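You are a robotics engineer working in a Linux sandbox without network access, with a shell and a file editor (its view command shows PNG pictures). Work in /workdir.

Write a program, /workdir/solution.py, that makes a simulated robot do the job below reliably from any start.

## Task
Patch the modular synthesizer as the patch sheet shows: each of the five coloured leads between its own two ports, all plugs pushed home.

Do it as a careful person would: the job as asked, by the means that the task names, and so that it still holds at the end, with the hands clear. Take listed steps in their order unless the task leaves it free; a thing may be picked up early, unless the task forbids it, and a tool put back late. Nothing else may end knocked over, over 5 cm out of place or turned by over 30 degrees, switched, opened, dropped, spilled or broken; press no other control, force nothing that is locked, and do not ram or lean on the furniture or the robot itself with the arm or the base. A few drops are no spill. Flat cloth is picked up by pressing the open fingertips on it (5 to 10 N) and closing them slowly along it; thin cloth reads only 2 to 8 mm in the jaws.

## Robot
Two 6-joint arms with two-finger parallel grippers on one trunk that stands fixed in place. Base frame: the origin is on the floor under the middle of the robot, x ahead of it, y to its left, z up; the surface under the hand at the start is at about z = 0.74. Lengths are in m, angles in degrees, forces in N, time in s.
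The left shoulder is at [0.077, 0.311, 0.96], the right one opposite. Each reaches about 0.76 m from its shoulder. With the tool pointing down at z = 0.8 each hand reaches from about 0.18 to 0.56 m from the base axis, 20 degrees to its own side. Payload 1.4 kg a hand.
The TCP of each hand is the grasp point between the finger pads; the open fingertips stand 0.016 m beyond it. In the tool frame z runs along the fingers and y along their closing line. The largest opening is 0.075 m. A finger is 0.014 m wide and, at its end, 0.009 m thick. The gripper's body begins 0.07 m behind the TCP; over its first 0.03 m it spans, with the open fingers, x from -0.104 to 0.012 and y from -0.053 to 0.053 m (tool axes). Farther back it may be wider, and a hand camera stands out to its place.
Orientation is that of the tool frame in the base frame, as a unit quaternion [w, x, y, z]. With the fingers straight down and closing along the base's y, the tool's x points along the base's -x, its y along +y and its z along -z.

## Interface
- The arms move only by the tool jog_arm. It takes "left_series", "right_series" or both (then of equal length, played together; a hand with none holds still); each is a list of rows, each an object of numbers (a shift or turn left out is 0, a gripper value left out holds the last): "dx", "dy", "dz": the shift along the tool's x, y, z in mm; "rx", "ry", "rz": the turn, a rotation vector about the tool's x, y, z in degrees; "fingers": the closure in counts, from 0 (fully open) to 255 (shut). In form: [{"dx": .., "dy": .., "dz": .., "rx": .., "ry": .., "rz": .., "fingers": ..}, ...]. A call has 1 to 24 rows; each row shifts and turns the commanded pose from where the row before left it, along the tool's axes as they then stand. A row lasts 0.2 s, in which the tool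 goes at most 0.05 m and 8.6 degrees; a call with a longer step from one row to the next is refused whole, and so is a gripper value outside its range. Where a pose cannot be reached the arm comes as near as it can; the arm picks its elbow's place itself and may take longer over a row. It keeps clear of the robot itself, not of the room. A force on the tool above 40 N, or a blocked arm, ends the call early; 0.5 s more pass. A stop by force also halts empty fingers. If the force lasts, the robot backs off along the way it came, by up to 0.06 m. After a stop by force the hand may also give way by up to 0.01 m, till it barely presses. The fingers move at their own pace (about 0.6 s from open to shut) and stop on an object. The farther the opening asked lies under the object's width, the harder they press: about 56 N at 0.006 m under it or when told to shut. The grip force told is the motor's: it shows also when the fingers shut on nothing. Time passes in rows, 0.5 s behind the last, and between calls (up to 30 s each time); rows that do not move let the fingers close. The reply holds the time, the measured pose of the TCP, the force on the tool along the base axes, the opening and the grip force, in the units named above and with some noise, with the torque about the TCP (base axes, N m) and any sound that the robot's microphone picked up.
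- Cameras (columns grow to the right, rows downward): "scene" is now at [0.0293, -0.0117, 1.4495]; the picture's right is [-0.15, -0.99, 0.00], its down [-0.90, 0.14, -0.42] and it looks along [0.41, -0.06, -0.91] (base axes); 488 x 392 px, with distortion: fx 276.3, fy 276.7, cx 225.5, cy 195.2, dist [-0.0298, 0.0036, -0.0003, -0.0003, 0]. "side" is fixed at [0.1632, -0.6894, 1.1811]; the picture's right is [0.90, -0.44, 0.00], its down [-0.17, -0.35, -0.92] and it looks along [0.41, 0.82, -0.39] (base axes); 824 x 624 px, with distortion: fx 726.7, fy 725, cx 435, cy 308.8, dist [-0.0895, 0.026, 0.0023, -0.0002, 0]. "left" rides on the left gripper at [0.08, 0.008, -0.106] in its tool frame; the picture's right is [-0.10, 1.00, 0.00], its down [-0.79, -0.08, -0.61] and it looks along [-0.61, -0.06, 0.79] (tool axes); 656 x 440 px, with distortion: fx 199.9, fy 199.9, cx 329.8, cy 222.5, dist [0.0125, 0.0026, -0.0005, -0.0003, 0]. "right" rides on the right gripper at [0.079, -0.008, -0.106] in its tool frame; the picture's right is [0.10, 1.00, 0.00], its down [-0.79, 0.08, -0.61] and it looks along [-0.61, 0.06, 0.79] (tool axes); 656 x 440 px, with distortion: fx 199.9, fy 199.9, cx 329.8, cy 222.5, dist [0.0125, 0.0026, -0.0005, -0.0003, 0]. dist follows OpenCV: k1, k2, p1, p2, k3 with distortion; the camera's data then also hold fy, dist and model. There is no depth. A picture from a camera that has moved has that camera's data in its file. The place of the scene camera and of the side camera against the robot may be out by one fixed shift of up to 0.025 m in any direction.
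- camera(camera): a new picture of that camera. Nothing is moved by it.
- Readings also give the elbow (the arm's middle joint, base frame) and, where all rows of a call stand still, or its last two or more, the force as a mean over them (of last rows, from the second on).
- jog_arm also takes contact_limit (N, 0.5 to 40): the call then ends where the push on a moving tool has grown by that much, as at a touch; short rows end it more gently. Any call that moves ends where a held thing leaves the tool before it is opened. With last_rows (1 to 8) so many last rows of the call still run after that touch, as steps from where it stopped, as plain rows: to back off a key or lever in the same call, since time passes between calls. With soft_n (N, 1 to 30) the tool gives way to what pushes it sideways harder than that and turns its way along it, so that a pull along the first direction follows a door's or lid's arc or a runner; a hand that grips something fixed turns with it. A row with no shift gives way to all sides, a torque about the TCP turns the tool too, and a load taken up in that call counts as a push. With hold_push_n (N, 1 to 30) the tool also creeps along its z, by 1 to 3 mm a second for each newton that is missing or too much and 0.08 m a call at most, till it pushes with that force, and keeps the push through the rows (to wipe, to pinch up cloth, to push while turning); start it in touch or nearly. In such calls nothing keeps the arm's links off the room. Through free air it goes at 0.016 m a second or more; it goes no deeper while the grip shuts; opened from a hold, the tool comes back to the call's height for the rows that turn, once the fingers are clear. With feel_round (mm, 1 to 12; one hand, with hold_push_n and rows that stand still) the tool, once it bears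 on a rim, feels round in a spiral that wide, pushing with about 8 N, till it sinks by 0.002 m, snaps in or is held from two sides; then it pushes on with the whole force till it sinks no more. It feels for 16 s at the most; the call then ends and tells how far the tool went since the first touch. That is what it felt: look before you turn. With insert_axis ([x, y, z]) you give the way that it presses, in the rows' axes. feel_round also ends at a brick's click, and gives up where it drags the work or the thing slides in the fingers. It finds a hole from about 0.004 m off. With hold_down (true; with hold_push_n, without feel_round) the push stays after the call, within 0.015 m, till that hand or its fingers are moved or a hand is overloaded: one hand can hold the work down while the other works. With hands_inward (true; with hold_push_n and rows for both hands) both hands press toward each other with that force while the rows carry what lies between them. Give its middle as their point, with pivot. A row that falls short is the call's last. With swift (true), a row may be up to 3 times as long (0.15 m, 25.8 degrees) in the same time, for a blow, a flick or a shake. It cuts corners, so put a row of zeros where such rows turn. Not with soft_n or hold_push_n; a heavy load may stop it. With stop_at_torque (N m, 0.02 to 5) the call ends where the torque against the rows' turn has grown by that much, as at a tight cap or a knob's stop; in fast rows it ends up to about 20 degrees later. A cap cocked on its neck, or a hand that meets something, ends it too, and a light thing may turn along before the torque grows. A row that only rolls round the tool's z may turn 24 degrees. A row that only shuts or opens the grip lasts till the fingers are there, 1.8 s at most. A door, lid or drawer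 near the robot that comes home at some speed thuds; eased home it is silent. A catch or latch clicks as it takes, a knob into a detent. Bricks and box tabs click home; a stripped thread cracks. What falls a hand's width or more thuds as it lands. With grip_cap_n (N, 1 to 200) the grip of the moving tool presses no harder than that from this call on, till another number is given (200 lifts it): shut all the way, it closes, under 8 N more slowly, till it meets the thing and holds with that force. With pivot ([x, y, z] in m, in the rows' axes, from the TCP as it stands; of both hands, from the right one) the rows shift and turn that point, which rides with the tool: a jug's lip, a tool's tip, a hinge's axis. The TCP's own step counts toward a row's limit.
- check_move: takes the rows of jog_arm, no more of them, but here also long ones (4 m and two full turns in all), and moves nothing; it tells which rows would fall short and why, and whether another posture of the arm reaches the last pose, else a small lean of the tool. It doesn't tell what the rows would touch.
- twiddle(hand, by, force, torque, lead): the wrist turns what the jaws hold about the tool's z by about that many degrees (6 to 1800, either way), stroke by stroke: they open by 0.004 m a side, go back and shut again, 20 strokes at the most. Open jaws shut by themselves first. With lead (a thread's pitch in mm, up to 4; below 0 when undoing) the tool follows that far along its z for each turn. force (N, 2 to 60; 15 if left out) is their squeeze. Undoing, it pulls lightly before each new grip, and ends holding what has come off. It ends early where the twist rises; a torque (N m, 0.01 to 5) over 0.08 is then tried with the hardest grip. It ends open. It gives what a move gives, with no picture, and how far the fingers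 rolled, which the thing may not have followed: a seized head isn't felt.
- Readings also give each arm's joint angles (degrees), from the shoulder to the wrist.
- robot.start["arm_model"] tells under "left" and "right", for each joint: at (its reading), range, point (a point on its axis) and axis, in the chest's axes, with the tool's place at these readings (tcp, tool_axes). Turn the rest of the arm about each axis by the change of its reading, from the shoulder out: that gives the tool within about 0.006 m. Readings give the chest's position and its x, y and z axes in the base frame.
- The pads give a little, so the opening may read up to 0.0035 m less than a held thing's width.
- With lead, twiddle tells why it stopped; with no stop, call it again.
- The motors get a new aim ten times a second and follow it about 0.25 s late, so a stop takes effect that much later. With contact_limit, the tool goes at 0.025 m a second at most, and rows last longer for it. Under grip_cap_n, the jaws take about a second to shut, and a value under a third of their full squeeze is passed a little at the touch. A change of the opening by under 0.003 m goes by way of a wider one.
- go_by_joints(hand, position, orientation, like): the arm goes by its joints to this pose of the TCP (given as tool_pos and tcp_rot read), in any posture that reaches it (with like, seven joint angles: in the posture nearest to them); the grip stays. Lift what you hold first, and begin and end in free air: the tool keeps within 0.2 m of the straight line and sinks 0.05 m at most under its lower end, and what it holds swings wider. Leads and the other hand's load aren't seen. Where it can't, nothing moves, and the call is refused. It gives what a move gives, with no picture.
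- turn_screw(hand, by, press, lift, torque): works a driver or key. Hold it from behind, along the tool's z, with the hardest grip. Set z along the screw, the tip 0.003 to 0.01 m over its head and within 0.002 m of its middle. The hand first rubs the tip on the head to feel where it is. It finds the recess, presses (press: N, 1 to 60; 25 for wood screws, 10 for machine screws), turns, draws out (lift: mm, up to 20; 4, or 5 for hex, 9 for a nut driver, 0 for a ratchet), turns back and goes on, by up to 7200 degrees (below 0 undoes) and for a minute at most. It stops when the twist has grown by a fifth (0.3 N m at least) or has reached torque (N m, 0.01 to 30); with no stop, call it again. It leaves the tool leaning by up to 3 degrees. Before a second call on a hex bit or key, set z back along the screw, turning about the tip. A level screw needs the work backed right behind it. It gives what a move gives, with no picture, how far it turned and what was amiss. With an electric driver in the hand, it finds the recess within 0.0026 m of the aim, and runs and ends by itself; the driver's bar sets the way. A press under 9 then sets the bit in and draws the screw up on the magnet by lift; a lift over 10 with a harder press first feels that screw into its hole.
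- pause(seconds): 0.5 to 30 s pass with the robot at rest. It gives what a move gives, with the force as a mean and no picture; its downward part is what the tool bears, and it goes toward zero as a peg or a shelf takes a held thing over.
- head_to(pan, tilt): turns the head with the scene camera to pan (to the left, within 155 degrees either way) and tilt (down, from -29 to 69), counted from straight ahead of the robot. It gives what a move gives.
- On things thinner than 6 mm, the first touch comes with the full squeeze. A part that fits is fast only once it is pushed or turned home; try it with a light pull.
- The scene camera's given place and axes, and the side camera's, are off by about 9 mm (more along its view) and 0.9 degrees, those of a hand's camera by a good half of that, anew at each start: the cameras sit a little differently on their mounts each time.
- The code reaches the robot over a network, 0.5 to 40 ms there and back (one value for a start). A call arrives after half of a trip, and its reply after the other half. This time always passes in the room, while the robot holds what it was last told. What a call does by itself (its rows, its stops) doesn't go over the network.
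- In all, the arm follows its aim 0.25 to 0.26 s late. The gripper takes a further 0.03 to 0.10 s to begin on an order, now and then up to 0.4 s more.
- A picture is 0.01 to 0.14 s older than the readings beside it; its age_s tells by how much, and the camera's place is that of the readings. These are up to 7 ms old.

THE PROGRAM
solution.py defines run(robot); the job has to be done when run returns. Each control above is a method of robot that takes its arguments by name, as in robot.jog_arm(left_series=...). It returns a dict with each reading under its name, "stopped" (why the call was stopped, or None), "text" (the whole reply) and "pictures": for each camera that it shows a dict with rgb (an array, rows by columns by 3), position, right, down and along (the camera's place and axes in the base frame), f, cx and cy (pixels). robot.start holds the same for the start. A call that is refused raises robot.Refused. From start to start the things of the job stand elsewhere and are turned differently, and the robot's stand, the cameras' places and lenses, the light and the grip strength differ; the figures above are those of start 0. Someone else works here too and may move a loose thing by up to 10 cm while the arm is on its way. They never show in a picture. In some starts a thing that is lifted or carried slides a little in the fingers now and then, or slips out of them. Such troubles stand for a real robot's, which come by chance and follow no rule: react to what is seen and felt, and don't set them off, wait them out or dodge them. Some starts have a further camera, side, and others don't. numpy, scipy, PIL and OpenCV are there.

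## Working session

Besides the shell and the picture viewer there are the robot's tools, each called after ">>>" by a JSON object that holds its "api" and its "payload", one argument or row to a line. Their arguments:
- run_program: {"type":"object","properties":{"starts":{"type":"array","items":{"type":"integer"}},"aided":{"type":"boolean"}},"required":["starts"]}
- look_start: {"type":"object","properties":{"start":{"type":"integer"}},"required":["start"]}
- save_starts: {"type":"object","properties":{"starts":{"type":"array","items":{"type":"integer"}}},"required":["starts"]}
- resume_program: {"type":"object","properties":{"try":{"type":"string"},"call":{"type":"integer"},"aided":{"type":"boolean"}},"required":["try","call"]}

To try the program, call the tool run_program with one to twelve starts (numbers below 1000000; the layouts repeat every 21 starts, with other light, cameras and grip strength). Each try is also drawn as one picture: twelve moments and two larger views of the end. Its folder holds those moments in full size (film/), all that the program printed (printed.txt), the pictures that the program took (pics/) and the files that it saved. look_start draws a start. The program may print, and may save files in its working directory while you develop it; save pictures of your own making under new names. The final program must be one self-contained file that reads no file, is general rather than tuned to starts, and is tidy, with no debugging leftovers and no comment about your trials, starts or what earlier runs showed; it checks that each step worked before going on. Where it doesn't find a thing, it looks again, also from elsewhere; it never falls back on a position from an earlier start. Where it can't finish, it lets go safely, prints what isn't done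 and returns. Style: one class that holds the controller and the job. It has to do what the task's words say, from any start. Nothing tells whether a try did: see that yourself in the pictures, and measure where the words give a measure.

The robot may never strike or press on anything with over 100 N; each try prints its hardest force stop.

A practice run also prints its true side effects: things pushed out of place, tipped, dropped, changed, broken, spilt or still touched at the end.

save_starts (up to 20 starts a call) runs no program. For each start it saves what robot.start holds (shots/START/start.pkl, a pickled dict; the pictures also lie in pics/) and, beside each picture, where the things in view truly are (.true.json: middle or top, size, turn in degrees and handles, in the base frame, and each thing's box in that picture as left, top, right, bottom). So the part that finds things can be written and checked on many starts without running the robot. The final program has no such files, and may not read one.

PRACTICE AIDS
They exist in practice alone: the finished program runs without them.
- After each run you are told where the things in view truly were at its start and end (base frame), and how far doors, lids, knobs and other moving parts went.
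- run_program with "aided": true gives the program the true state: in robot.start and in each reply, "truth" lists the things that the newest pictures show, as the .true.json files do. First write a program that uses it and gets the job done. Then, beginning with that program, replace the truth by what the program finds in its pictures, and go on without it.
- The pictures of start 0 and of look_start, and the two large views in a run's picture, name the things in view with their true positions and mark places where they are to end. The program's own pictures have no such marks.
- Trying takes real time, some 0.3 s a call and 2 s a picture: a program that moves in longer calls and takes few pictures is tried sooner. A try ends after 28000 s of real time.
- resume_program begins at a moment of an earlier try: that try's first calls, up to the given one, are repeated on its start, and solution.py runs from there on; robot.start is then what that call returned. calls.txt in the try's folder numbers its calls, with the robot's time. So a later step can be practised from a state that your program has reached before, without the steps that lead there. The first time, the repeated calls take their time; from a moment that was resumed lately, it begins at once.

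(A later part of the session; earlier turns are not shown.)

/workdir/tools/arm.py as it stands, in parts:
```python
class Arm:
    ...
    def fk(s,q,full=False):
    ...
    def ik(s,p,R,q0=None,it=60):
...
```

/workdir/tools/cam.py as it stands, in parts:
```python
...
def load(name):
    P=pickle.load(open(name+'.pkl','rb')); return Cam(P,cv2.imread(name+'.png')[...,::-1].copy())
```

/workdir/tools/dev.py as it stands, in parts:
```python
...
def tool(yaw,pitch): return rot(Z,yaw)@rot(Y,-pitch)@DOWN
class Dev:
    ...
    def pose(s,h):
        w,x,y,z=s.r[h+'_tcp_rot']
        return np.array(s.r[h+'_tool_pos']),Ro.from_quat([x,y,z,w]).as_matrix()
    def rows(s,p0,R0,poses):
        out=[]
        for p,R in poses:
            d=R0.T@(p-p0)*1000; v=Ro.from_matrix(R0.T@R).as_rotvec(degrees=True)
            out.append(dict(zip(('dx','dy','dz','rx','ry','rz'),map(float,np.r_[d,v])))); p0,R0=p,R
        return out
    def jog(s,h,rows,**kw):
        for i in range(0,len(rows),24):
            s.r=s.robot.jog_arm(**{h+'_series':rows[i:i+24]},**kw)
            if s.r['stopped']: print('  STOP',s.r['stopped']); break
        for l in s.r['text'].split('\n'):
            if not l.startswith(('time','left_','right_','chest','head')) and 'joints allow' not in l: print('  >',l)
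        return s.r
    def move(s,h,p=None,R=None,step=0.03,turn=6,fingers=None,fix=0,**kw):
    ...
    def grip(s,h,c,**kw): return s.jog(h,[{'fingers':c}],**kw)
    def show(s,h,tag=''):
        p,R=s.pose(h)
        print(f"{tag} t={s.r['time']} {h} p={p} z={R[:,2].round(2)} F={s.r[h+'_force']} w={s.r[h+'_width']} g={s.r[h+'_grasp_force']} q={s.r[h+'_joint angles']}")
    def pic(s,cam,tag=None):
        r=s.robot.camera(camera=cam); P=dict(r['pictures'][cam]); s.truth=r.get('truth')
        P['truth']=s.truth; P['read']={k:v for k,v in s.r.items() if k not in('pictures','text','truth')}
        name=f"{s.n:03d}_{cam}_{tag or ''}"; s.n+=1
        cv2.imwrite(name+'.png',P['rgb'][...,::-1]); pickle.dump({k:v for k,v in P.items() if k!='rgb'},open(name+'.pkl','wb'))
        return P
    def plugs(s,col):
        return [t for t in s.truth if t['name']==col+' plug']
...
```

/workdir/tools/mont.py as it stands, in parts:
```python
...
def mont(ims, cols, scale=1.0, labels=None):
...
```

View /workdir/v/a.png

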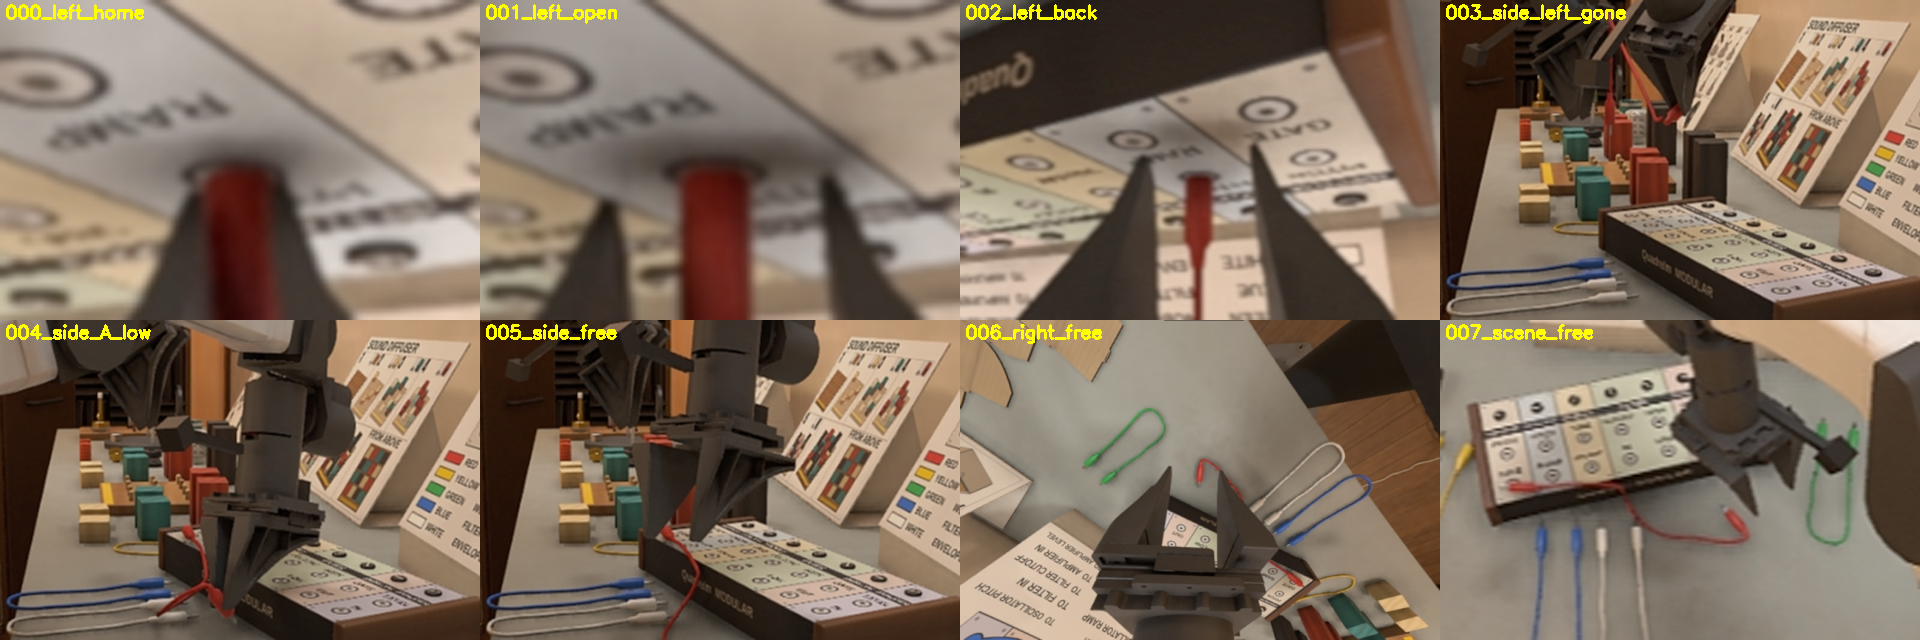

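```bash
cd /workdir; ls; ls tools runs; cat tools/dev.py; cat tools/arm.py; nproc; free -g
```

```text
e1.py
e2.py
pics
runs
shots
solution.py
start0
tools
v
runs:
003_start1
004_start1
005_start1
006_start1
007_start1
008_start1
009_start1
010_start1
011_start1
012_start1
013_start1
014_start1

tools:
arm.py
cam.py
dev.py
kin.py
mont.py
pan0.py
z3.py
zoom.py
import numpy as np, pickle, cv2
from scipy.spatial.transform import Rotation as Ro
np.set_printoptions(precision=4,suppress=True,linewidth=200)
X,Y,Z=np.eye(3)
DOWN=np.array([[-1,0,0],[0,1,0],[0,0,-1.]])
def rot(axis,deg): return Ro.from_rotvec(np.asarray(axis,float)/np.linalg.norm(axis)*np.radians(deg)).as_matrix()
def tool(yaw,pitch): return rot(Z,yaw)@rot(Y,-pitch)@DOWN
class Dev:
    def __init__(s,robot):
        s.robot=robot; s.r=robot.start; s.n=0; s.truth=robot.start.get('truth')
    def pose(s,h):
        w,x,y,z=s.r[h+'_tcp_rot']
        return np.array(s.r[h+'_tool_pos']),Ro.from_quat([x,y,z,w]).as_matrix()
    def rows(s,p0,R0,poses):
        out=[]
        for p,R in poses:
            d=R0.T@(p-p0)*1000; v=Ro.from_matrix(R0.T@R).as_rotvec(degrees=True)
            out.append(dict(zip(('dx','dy','dz','rx','ry','rz'),map(float,np.r_[d,v])))); p0,R0=p,R
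        return out
    def jog(s,h,rows,**kw):
        for i in range(0,len(rows),24):
            s.r=s.robot.jog_arm(**{h+'_series':rows[i:i+24]},**kw)
            if s.r['stopped']: print('  STOP',s.r['stopped']); break
        for l in s.r['text'].split('\n'):
            if not l.startswith(('time','left_','right_','chest','head')) and 'joints allow' not in l: print('  >',l)
        return s.r
    def move(s,h,p=None,R=None,step=0.03,turn=6,fingers=None,fix=0,**kw):
        for k in range(fix+1):
            p0,R0=s.pose(h)
            p=p0 if p is None else np.array(p,float); R=R0 if R is None else R
            v=Ro.from_matrix(R@R0.T).as_rotvec()
            n=int(max(1,np.ceil(np.linalg.norm(p-p0)/step),np.ceil(np.degrees(np.linalg.norm(v))/turn)))
            rows=s.rows(p0,R0,[(p0+(p-p0)*t,Ro.from_rotvec(v*t).as_matrix()@R0) for t in np.arange(1,n+1)/n])
            if fingers is not None: rows[0]['fingers']=fingers
            s.jog(h,rows,**kw)
        return s.r
    def grip(s,h,c,**kw): return s.jog(h,[{'fingers':c}],**kw)
    def show(s,h,tag=''):
        p,R=s.pose(h)
        print(f"{tag} t={s.r['time']} {h} p={p} z={R[:,2].round(2)} F={s.r[h+'_force']} w={s.r[h+'_width']} g={s.r[h+'_grasp_force']} q={s.r[h+'_joint angles']}")
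    def pic(s,cam,tag=None):
        r=s.robot.camera(camera=cam); P=dict(r['pictures'][cam]); s.truth=r.get('truth')
        P['truth']=s.truth; P['read']={k:v for k,v in s.r.items() if k not in('pictures','text','truth')}
        name=f"{s.n:03d}_{cam}_{tag or ''}"; s.n+=1
        cv2.imwrite(name+'.png',P['rgb'][...,::-1]); pickle.dump({k:v for k,v in P.items() if k!='rgb'},open(name+'.pkl','wb'))
        return P
    def plugs(s,col):
        return [t for t in s.truth if t['name']==col+' plug']
    def both(s,pl,Rl,pr,Rr,step=0.02,turn=5):
        S={}; n=1
        for h,p,R in(('left',pl,Rl),('right',pr,Rr)):
            p0,R0=s.pose(h); v=Ro.from_matrix(R@R0.T).as_rotvec(); S[h]=(p0,R0,np.array(p),v)
            n=int(max(n,np.ceil(np.linalg.norm(p-p0)/step),np.ceil(np.degrees(np.linalg.norm(v))/turn)))
        n=min(n,24)
        s.r=s.robot.jog_arm(**{h+'_series':s.rows(p0,R0,[(p0+(p-p0)*t,Ro.from_rotvec(v*t).as_matrix()@R0) for t in np.arange(1,n+1)/n]) for h,(p0,R0,p,v) in S.items()})
        if s.r['stopped']: print('  STOP',s.r['stopped'])
        return s.r
class Arm:
    def __init__(s,start,side):
        m=start['arm_model'][side]; k=[0,1,3,4,5,6]
        s.at=np.array(m['at'])[k]; s.rng=np.array(m['range'])[k]
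        c=np.array(start['chest position'])
        s.pt=np.array(m['point'])[k]+c; s.ax=np.array(m['axis'])[k]; s.ax/=np.linalg.norm(s.ax,axis=1)[:,None]
        s.tcp=np.array(m['tcp'])+c; s.R=np.array(m['tool_axes']).T
        u,_,v=np.linalg.svd(s.R); s.R=u@v
    def fk(s,q,full=False):
        R=np.eye(3); t=np.zeros(3); P=[];A=[]
        for i in range(6):
            P.append(R@s.pt[i]+t); A.append(R@s.ax[i])
            a=s.ax[i]; th=np.radians(q[i]-s.at[i]); K=np.array([[0,-a[2],a[1]],[a[2],0,-a[0]],[-a[1],a[0],0]])
            r=np.eye(3)+np.sin(th)*K+(1-np.cos(th))*K@K
            t=R@(s.pt[i]-r@s.pt[i])+t; R=R@r
        if full: return R@s.tcp+t,R@s.R,np.array(P),np.array(A)
        return R@s.tcp+t,R@s.R
    def ik(s,p,R,q0=None,it=60):
        q=np.array(s.at if q0 is None else q0,float)
        for _ in range(it):
            pp,RR,P,A=s.fk(q,True)
            e=np.r_[p-pp,0.2*Ro.from_matrix(R@RR.T).as_rotvec()]
            if np.linalg.norm(e)<1e-5: break
            J=np.vstack([np.cross(A,pp-P).T,0.2*A.T])
            d=np.degrees(np.linalg.solve(J.T@J+1e-5*np.eye(6),J.T@e))
            d*=min(1,20/np.abs(d).max())
            q=np.clip(q+d,s.rng[:,0],s.rng[:,1])
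        return q,np.linalg.norm(e)
    def margin(s,q): return np.minimum(q-s.rng[:,0],s.rng[:,1]-q).min()
2
               total        used        free      shared  buff/cache   available
Mem:               3           0           3           0           0           3
Swap:              0           0           0
```

```bash
cd /workdir; cat tools/cam.py; cat tools/pan0.py; cat tools/z3.py; cat e2.py; cat tools/mont.py
```

```text
import numpy as np, cv2, pickle, json
class Cam:
    def __init__(s,P,rgb=None):
        s.K=np.array([[P['f'],0,P['cx']],[0,P.get('fy',P['f']),P['cy']],[0,0,1.]]); s.D=np.array(P.get('dist',np.zeros(5)),float)
        R=np.array([P['right'],P['down'],P['along']],float); u,_,v=np.linalg.svd(R); s.R=u@v
        s.p=np.array(P['position'],float); s.rgb=P.get('rgb',rgb); s.P=P
    def proj(s,Xw):
        Xw=np.asarray(Xw,float); c=(Xw-s.p)@s.R.T; z=np.maximum(c[...,2],1e-3)
        x=c[...,0]/z; y=c[...,1]/z; r2=np.minimum(x*x+y*y,6); k1,k2,p1,p2,_=s.D
        g=1+k1*r2+k2*r2*r2
        return np.stack([s.K[0,0]*(x*g+2*p1*x*y+p2*(r2+2*x*x))+s.K[0,2],s.K[1,1]*(y*g+p1*(r2+2*y*y)+2*p2*x*y)+s.K[1,2]],-1)
    def ray(s,uv):
        n=cv2.undistortPoints(np.asarray(uv,float).reshape(-1,1,2),s.K,s.D).reshape(-1,2)
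        d=np.c_[n,np.ones(len(n))]@s.R; return d/np.linalg.norm(d,axis=1)[:,None]
    def plane(s,uv,z):
        d=s.ray(uv); return s.p+d*((z-s.p[2])/d[:,2])[:,None]
    def sample(s,Xw,img=None):
        m=s.proj(Xw).astype(np.float32); return cv2.remap(s.rgb if img is None else img,m[...,0],m[...,1],cv2.INTER_CUBIC)
def load(name):
    P=pickle.load(open(name+'.pkl','rb')); return Cam(P,cv2.imread(name+'.png')[...,::-1].copy())
import sys; sys.path.insert(0,'tools')
from cam import *
from scipy.optimize import least_squares
from scipy.spatial.transform import Rotation as Ro
np.set_printoptions(precision=4,suppress=True,linewidth=200)
S=0.0005
def ringT():
    a=np.arange(-20,21)*S; r=np.hypot(*np.meshgrid(a,a))
    t=np.where(r<0.002,0,np.where(r<0.007,1,np.where(r<0.0088,0.1,0.7))).astype(np.float32)
    return cv2.GaussianBlur(t,(0,0),1.5)
T=ringT()
def find(c,W,Rs,rad):
    n=20+int(rad/S); a=np.arange(-n,n+1)*S
    G=np.stack(np.meshgrid(a,a,indexing='ij')+(np.zeros((len(a),len(a))),),-1)@Rs.T
    g=cv2.cvtColor(c.rgb,cv2.COLOR_RGB2GRAY).astype(np.float32); out=[];sc=[]
    for w in W:
        m=cv2.matchTemplate(c.sample(G+w,g),T,cv2.TM_CCOEFF_NORMED); i,j=np.unravel_index(m[1:-1,1:-1].argmax(),(m.shape[0]-2,)*2); i+=1;j+=1
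        di=0.5*(m[i-1,j]-m[i+1,j])/(m[i-1,j]-2*m[i,j]+m[i+1,j]-1e-9); dj=0.5*(m[i,j-1]-m[i,j+1])/(m[i,j-1]-2*m[i,j]+m[i,j+1]-1e-9)
        out.append(c.proj(w+Rs@np.array([(i+di+20-n)*S,(j+dj+20-n)*S,0]))); sc.append(m[i,j])
    return np.array(out),np.array(sc)
def model(dx=0.048,dy=0.048,x0=-0.05): return np.array([[x0+r*dx,(3-k)*dy,0] for r in(0,1) for k in range(7)])
def fit(c,O,Rs,free=False,dy=0.048,dx=0.048,verbose=True):
    R0,p0=c.R.copy(),c.p.copy(); v=np.r_[np.zeros(6),dx]
    def setp(v): c.R=R0@Ro.from_rotvec(v[:3]).as_matrix(); c.p=p0+v[3:6]
    for rad in(0.022,0.01,0.004,0.002):
        setp(v); uv,sc=find(c,model(v[6],dy)@Rs.T+O,Rs,rad); ok=sc>0.5
        def res(v):
            setp(v); return np.r_[(c.proj(model(v[6],dy)@Rs.T+O)-uv)[ok].ravel(),v[:3]*2,v[3:6]*10,(v[6]-dx)*(1 if free else 1e4)]
        r=least_squares(res,v,loss='soft_l1',f_scale=0.5); v=r.x
    setp(v)
    if verbose: print(np.degrees(v[:3]).round(2),(v[3:]*1000).round(1),ok.sum(),np.std(r.fun[:-7]).round(3),sc.round(1))
    return v
if __name__=='__main__':
    Rs=Ro.from_euler('z',4,degrees=True).as_matrix(); O=np.array([0.556,0.048,0.782])
    pl=np.array([[0.4,-0.043,0.7455],[0.398,-0.085,0.7455],[0.551,-0.203,0.7455],[0.545,-0.245,0.7455],[0.395,0.149,.7455],[0.399,0.108,.7455],[0.371,0.073,.7455],[0.377,0.031,.7455]])
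    for n in('002_right_0','004_right_2','006_right_3','007_right_4','008_right_5','005_side_2','009_side_5','010_left_sidev','003_right_1'):
        c=load('runs/004_start1/'+n); print(n,end=' '); fit(c,O,Rs,True)
    xs=np.arange(0.09,-0.1,-0.0002); ys=np.arange(0.19,-0.19,-0.0002)
    G=np.stack(np.meshgrid(xs,ys,indexing='ij')+(np.zeros((len(xs),len(ys))),),-1)
    im=c.sample(G@Rs.T+O)[...,::-1].copy()
    for x in np.arange(-0.09,0.09,0.01):
        i=int(round((0.09-x)/0.0002)); cv2.line(im,(0,i),(25,i),(0,255,0)); cv2.putText(im,f"{x*1000:.0f}",(28,i+4),0,0.6,(0,255,0))
    for y in np.arange(-0.18,0.181,0.02):
        i=int(round((0.19-y)/0.0002)); cv2.line(im,(i,im.shape[0]-25),(i,im.shape[0]),(0,255,0)); cv2.putText(im,f"{y*1000:.0f}",(i,im.shape[0]-28),0,0.6,(0,255,0))
    cv2.imwrite('v/a.png',cv2.resize(im,None,fx=0.7,fy=0.7,interpolation=cv2.INTER_AREA))
import sys,glob; sys.path.insert(0,'/workdir/tools')
from cam import *
from mont import mont
# z3.py run cols pat:x:y:w ...
run=glob.glob(f'/workdir/runs/{sys.argv[1]}*')[0]; ims=[];L=[]
for a in sys.argv[3:]:
    t=a.split(':')
    for f in sorted(glob.glob(f'{run}/*{t[0]}*.png')):
        i=cv2.imread(f)
        if len(t)>1:
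            x,y,w=map(int,t[1:]); i=cv2.getRectSubPix(i,(2*w,w*4//3),(x,y))
        i=cv2.resize(i,(480,320),interpolation=cv2.INTER_CUBIC if i.shape[1]<480 else cv2.INTER_AREA); ims.append((255*(i/255.)**0.8).astype(np.uint8)); L.append(f.split('/')[-1][:-4])
cv2.imwrite('/workdir/v/a.png',mont(ims,int(sys.argv[2]),1,L))
def run(robot):
    d=Dev(robot); h='left'; A=Arm(pickle.load(open('/workdir/shots/1/start.pkl','rb')),h)
    def tp(): return [(t['centre'],t['yaw']+90,t['tilt']) for t in d.plugs('red')]
    q0=np.array(d.r[h+'_joint angles'])[[0,1,3,4,5,6]]
    def meas(): return A.ik(*d.pose(h),q0)[0]
    pc,Rc=A.fk(meas()-[-0.04,-5.48,-4.27,-7.29,-0.79,0.48]); p0,R=d.pose(h)
    def go(qs):
        nonlocal pc,Rc
        poses=[A.fk(q) for q in qs]; d.jog(h,d.rows(pc,Rc,poses)); pc,Rc=poses[-1]
    qc=A.ik(pc,Rc,q0)[0]; q=A.ik(p0+0.004*Z,R,q0)[0]; go([qc+(q-qc)*t for t in(1/3,2/3,1)]); d.show(h); d.pic(h,'home'); print(tp())
    d.grip(h,150); p,R=d.pose(h); d.pic(h,'open'); print(tp())
    d.move(h,p-0.04*R[:,2]); d.pic(h,'back'); d.move(h,[0.36,0.25,0.92],tool(-25,30)); d.pic('side','left_gone'); print(tp())
    d.move('right',[0.42,0.03,0.85],tool(45,0)); d.pic('side','A_low'); print(tp())
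    d.grip('right',100); p,R=d.pose('right'); d.move('right',p+[-0.03,-0.05,0.06]); robot.pause(seconds=3); d.pic('side','free'); print(tp()); d.pic('right','free'); d.pic('scene','free')
import sys, cv2, numpy as np
def mont(ims, cols, scale=1.0, labels=None):
    ims=[cv2.resize(i,None,fx=scale,fy=scale,interpolation=cv2.INTER_CUBIC if scale>1 else cv2.INTER_AREA) if scale!=1 else i.copy() for i in ims]
    h=max(i.shape[0] for i in ims); w=max(i.shape[1] for i in ims)
    rows=(len(ims)+cols-1)//cols
    out=np.zeros((rows*h,cols*w,3),np.uint8)
    for k,i in enumerate(ims):
        if labels: cv2.putText(i,str(labels[k]),(5,18),0,0.6,(0,255,255),2)
        out[k//cols*h:k//cols*h+i.shape[0],k%cols*w:k%cols*w+i.shape[1]]=i
    return out
if __name__=='__main__':
    out,cols,scale=sys.argv[1],int(sys.argv[2]),float(sys.argv[3])
    fs=sys.argv[4:]
    cv2.imwrite(out,mont([cv2.imread(f) for f in fs],cols,scale,[f.split('/')[-1][:-4] if 'shots' not in f else f.split('/')[1] for f in fs]))
```

View /workdir/start0/pics/000_side.png

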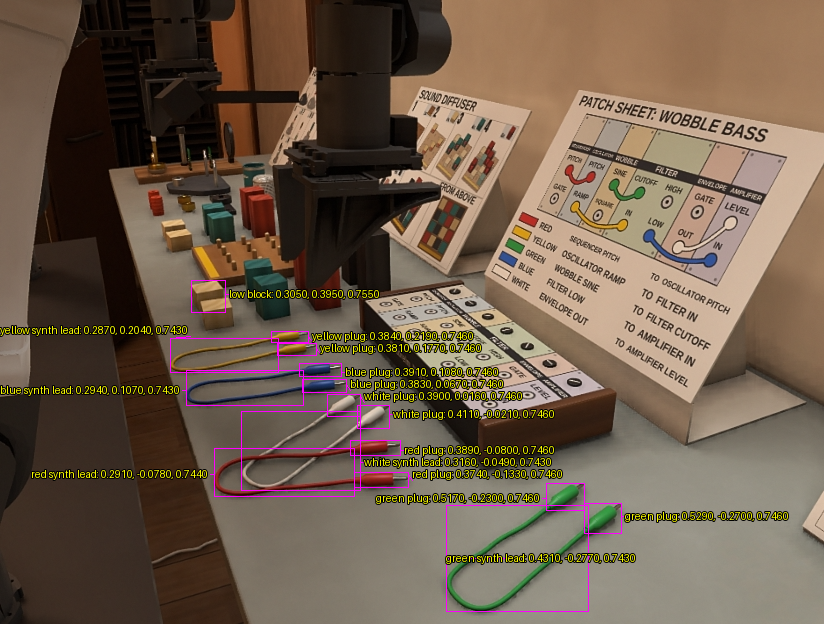

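```bash
cd /workdir; ls runs/014_start1 runs/013_start1; cat runs/013_start1/calls.txt | cut -c1-200 | tail -60; python3 -c "
import mujoco" ; pip list 2>/dev/null | head -50
```

```text
runs/013_start1:
000_left_F18.pkl
000_left_F18.png
001_left_F22.pkl
001_left_F22.png
002_left_F27.pkl
002_left_F27.png
003_left_F32.pkl
003_left_F32.png
calls.txt
film
film.png
pics
printed.txt
solution.py

runs/014_start1:
000_left_home.pkl
000_left_home.png
001_left_open.pkl
001_left_open.png
002_left_back.pkl
002_left_back.png
003_side_left_gone.pkl
003_side_left_gone.png
004_side_A_low.pkl
004_side_A_low.png
005_side_free.pkl
005_side_free.png
006_right_free.pkl
006_right_free.png
007_scene_free.pkl
007_scene_free.png
calls.txt
film
film.png
pics
printed.txt
solution.py
39 28.6 s pause
40 28.6 s camera
41 29.6 s pause
42 32.6 s jog_arm
43 33.3 s jog_arm
44 33.3 s camera
45 34.5 s jog_arm
46 35.2 s jog_arm
47 35.2 s camera
48 36.0 s jog_arm
49 36.7 s jog_arm
50 36.7 s camera
51 36.7 s camera
52 36.8 s camera
53 37.6 s jog_arm
54 37.6 s camera
55 38.8 s jog_arm
56 38.8 s camera
57 38.8 s camera
58 41.6 s jog_arm
59 43.4 s jog_arm
60 44.1 s jog_arm
61 44.1 s camera
62 44.1 s camera
63 44.2 s camera
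64 44.3 s camera
65 45.0 s jog_arm
66 45.0 s camera
67 45.8 s jog_arm
68 45.8 s camera
69 45.8 s camera
70 48.2 s jog_arm
71 48.2 s camera
72 50.5 s jog_arm
73 50.5 s camera
74 52.9 s jog_arm
75 52.9 s camera
76 53.0 s camera
77 53.9 s jog_arm
78 53.9 s camera
79 54.9 s jog_arm
80 54.9 s camera
81 55.9 s jog_arm
82 55.9 s camera
83 56.8 s jog_arm
84 56.8 s camera
85 57.8 s jog_arm
86 57.8 s camera
87 58.7 s jog_arm
88 58.7 s camera
89 58.8 s camera
90 58.8 s camera
91 59.8 s jog_arm
92 59.8 s camera
93 60.8 s jog_arm
94 60.8 s camera
95 62.0 s jog_arm
96 62.0 s camera
97 63.1 s jog_arm
98 63.1 s camera
```

```bash
cd /workdir; ls runs/012_start1 runs/009_start1 runs/008_start1 runs/005_start1| grep png; python3 tools/mont.py v/a.png 2 0.9 runs/012_start1/*side*.png runs/014_start1/003_side_left_gone.png runs/014_start1/005_side_free.png runs/008_start1/*side*.png | head
```

```text
000_side_above.png
001_right_above.png
002_side_low.png
003_right_low.png
004_side_touch.png
005_right_touch.png
film.png
000_side_grip.png
001_scene_sw.png
002_scene_sw.png
003_scene_sw.png
004_scene_sw.png
005_scene_sw.png
006_scene_sw.png
007_scene_sw.png
008_scene_sw.png
009_left_far.png
010_left_mid.png
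011_left_near.png
012_side_.png
013_right_.png
film.png
000_left_pre.png
001_left_grip.png
002_side_grip.png
003_left_over.png
004_side_over.png
005_right_over.png
006_scene_over.png
film.png
000_scene_.png
001_scene_.png
002_scene_.png
003_left_aim.png
004_scene_.png
005_scene_.png
006_scene_.png
007_scene_.png
008_scene_.png
009_scene_.png
010_left_in.png
011_side_in.png
film.png
```

View /workdir/v/a.png

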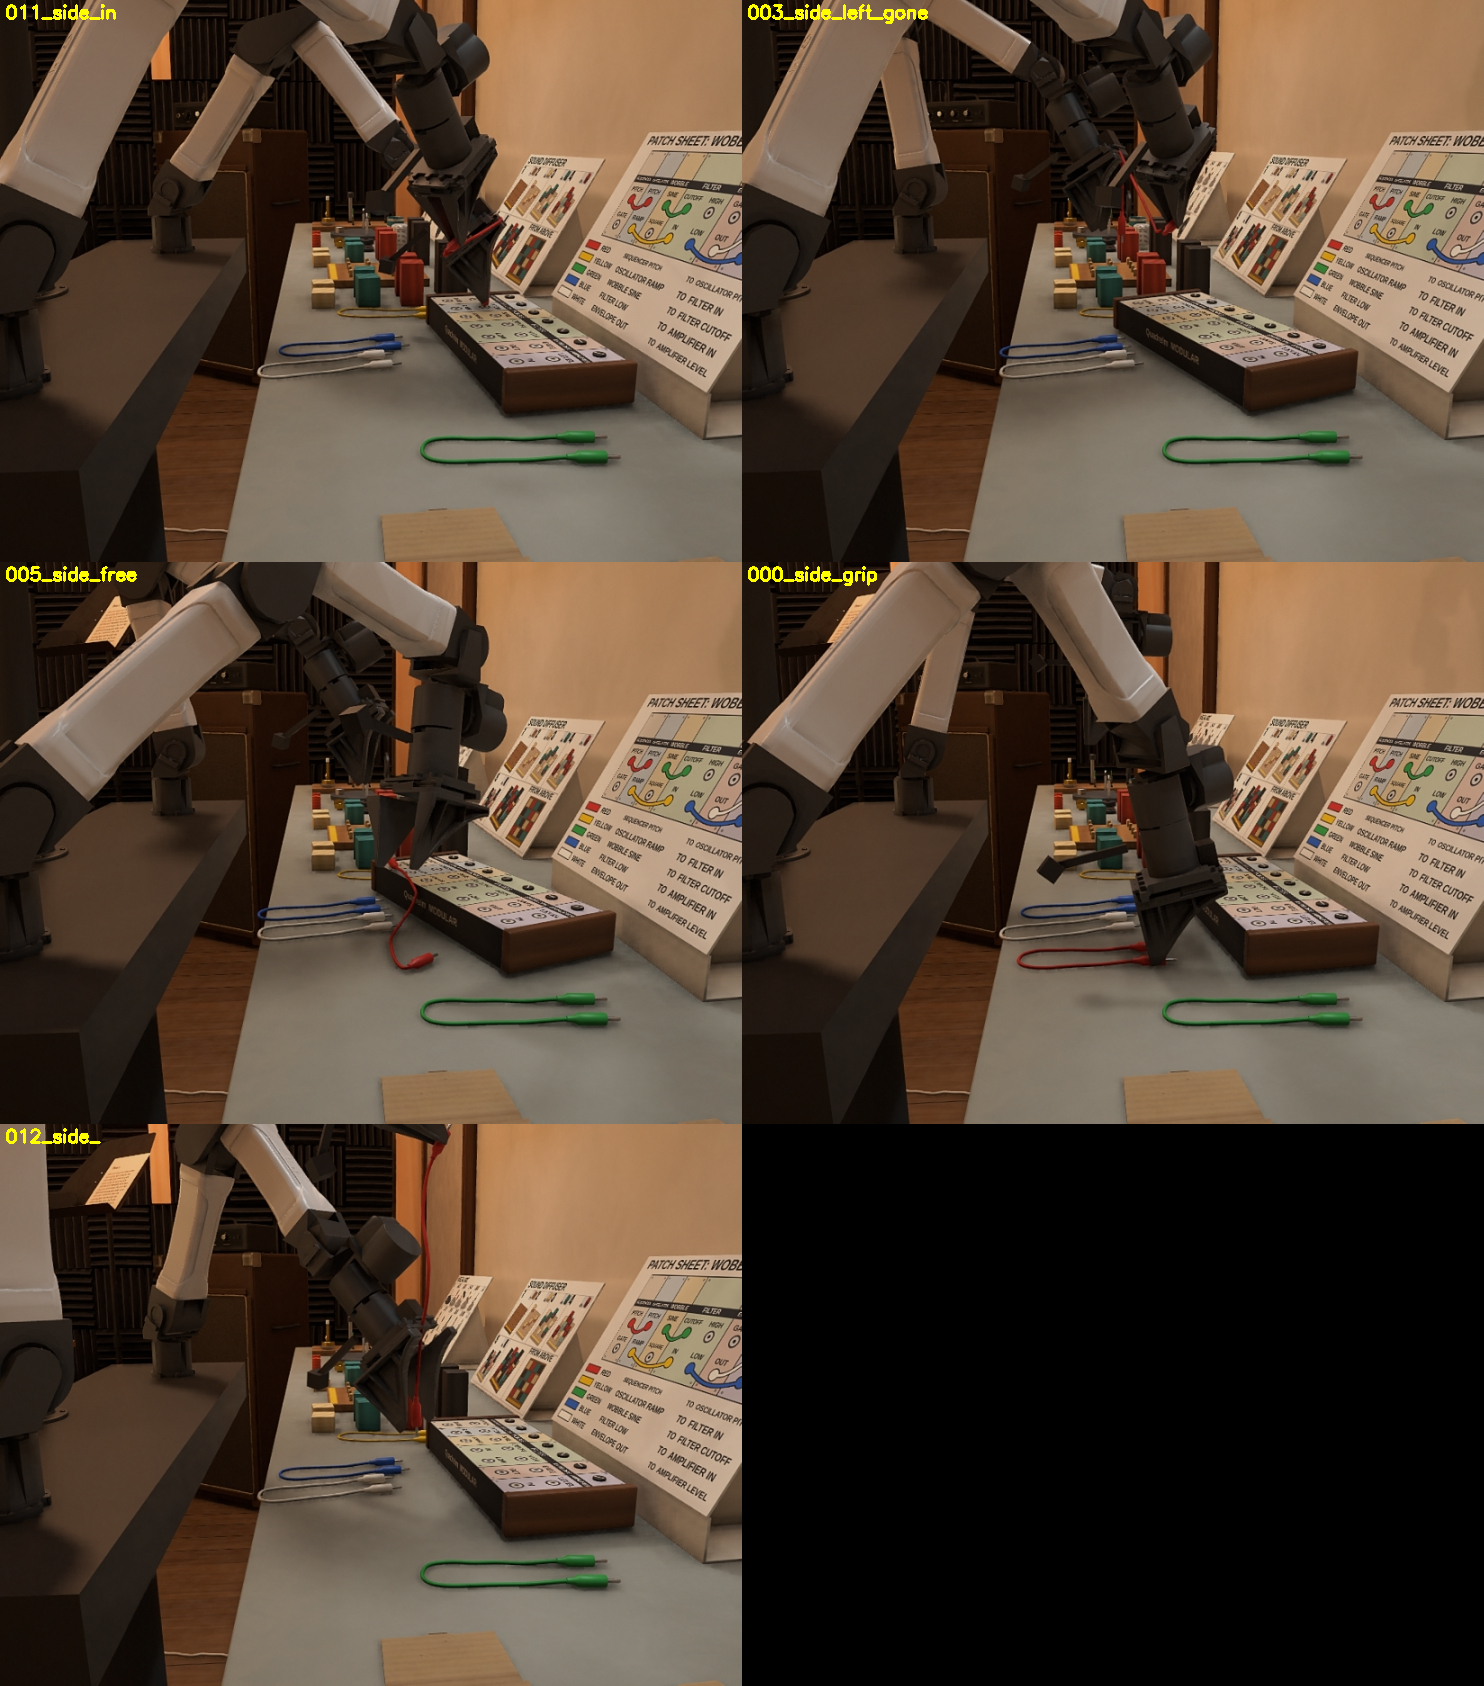

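```bash
cd /workdir; cat > e2.py <<'E'
def run(robot):
    d=Dev(robot); h='left'; A=Arm(pickle.load(open('/workdir/shots/1/start.pkl','rb')),h)
    def tp(): return [(t['centre'],t['yaw']+90,t['tilt']) for t in d.plugs('red')]
    q0=np.array(d.r[h+'_joint angles'])[[0,1,3,4,5,6]]
    def meas(): return A.ik(*d.pose(h),q0)[0]
    pc,Rc=A.fk(meas()-[-0.04,-5.48,-4.27,-7.29,-0.79,0.48]); p0,R=d.pose(h)
    def go(qs):
        nonlocal pc,Rc
        poses=[A.fk(q) for q in qs]; d.jog(h,d.rows(pc,Rc,poses)); pc,Rc=poses[-1]
    qc=A.ik(pc,Rc,q0)[0]; q=A.ik(p0+0.004*Z,R,q0)[0]; go([qc+(q-qc)*t for t in(1/3,2/3,1)]); d.show(h); d.show('right')
    d.grip(h,150); p,R=d.pose(h); f=R[:,2]*[1,1,0]; f/=np.linalg.norm(f)
    d.move(h,p-0.10*f+0.01*Z,step=0.015); d.pic('side','back'); print(tp())
    d.move(h,[0.33,0.30,0.92],tool(-25,30))
    d.move('right',[0.42,0.05,0.80],tool(100,0),step=0.015); d.pic('side','A_low'); print(tp())
    d.grip('right',100); p,R=d.pose('right'); d.pic('side','open'); print(tp()); d.move('right',p+[0,0,0.09]); d.move('right',[0.33,-0.2,0.92],tool(30,20)); d.pic('side','free'); print(tp()); robot.pause(seconds=5); d.pic('left','free'); print(tp()); d.pic('right','free')
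E
cat tools/dev.py tools/arm.py e2.py > solution.py
```

```text
(no output)
```

>>> {"api": "resume_program", "payload": {
  "try": "013_start1",
  "call": 92,
  "aided": true
}}

```text
start 1: the program ran to its end; ended at 81 s after 15 calls; force stops 0; side effects: ms red lead a is still touched; ms red lead is still touched; picture: runs/015_start1/film.png
truly, at the start (base frame, m): red synth lead middle [0.304, -0.059, 0.743]; red plug middle [0.4, -0.043, 0.746], turned -93.0 degrees; red plug middle [0.398, -0.085, 0.746], turned -93.0 degrees; yellow synth lead middle [0.39, 0.304, 0.743]; yellow plug middle [0.488, 0.304, 0.746], turned -103.0 degrees; yellow plug middle [0.479, 0.263, 0.746], turned -103.0 degrees; green synth lead middle [0.453, -0.21, 0.743]; green plug middle [0.551, -0.203, 0.746], turned -98.0 degrees; green plug middle [0.545, -0.245, 0.746], turned -98.0 degrees; blue synth lead middle [0.302, 0.119, 0.743]; blue plug middle [0.395, 0.149, 0.746], turned -84.0 degrees; blue plug middle [0.399, 0.108, 0.746], turned -84.0 degrees; white synth lead middle [0.279, 0.039, 0.743]; white plug middle [0.371, 0.073, 0.746], turned -82.0 degrees; white plug middle [0.377, 0.031, 0.746], turned -82.0 degrees; low block middle [0.305, 0.368, 0.755], turned -94.0 degrees
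truly, at the end (base frame, m): red synth lead middle [0.334, 0.209, 0.898]; red plug middle [0.331, 0.28, 0.973], turned 131.0 degrees; red plug middle [0.342, 0.162, 0.796], turned -18.0 degrees; yellow synth lead middle [0.389, 0.307, 0.743]; yellow plug middle [0.488, 0.304, 0.746], turned -103.0 degrees; yellow plug middle [0.477, 0.28, 0.747], turned -92.0 degrees; green synth lead middle [0.453, -0.21, 0.743]; green plug middle [0.551, -0.203, 0.746], turned -98.0 degrees; green plug middle [0.545, -0.245, 0.746], turned -98.0 degrees; blue synth lead middle [0.238, 0.082, 0.742]; blue plug middle [0.32, 0.126, 0.746], turned -78.0 degrees; blue plug middle [0.34, 0.09, 0.746], turned -76.0 degrees; white synth lead middle [0.275, 0.036, 0.743]; white plug middle [0.361, 0.065, 0.746], turned -91.0 degrees; white plug middle [0.377, 0.031, 0.746], turned -82.0 degrees; low block middle [0.305, 0.368, 0.755], turned -94.0 degrees
 t=61.1 left p=[0.5376 0.1452 0.8151] z=[ 0.64 -0.25 -0.72] F=[1.3, -3.7, -4.3] w=0.0105 g=50.0 q=[17.2, 34.8, 0.0, 107.6, -6.1, 87.0, -2.2]
 t=61.1 right p=[0.4596 0.0067 0.9261] z=[ 0.46  0.4  -0.79] F=[2.5, 1.7, 1.4] w=0.01 g=29.2 q=[36.9, 28.2, 0.0, 86.9, 27.4, 87.6, -2.3]
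[([0.51, 0.151, 0.802], 233.0, 8), ([0.453, -0.004, 0.902], 40.0, 108)]
  > heard: pop
  STOP stopped in row 12 (right hand): the arm was blocked; the commanded pose is now the measured one
  > stops so far: 1
  > stopped in row 12 (right hand): the arm was blocked; the commanded pose is now the measured one
[([0.33, 0.279, 0.971], 205.0, 41), ([0.427, 0.104, 0.824], 96.0, 94)]
  > stops so far: 1
[([0.33, 0.279, 0.972], 214.0, 42), ([0.413, 0.086, 0.811], 31.0, 80)]
  > right hand out of reach, approached as far as the arm can: row 3 (row 3: the arm can't take that pose from this posture; short by 0.019 m and 0.0 degrees)
  > stops so far: 1
  > stops so far: 1
[([0.331, 0.28, 0.972], 221.0, 43), ([0.342, 0.162, 0.796], 73.0, 90)]
[([0.342, 0.162, 0.796], 72.0, 90)]
```

```bash
cd /workdir; ls runs/015_start1; python3 - <<'E'
import cv2,glob,sys
sys.path.insert(0,'tools')
from mont import mont
fs=sorted(glob.glob('runs/015_start1/0*side*.png'))[:2]+['runs/012_start1/011_side_in.png']
ims=[(255*(cv2.imread(f)[60:400,300:660]/255.)**0.6).astype('uint8') for f in fs]
cv2.imwrite('v/a.png',mont(ims,3,1.7))
E
```

```text
000_side_back.pkl
000_side_back.png
001_side_A_low.pkl
001_side_A_low.png
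002_side_open.pkl
002_side_open.png
003_side_free.pkl
003_side_free.png
004_left_free.pkl
004_left_free.png
005_right_free.pkl
005_right_free.png
calls.txt
film
film.png
pics
printed.txt
solution.py
```

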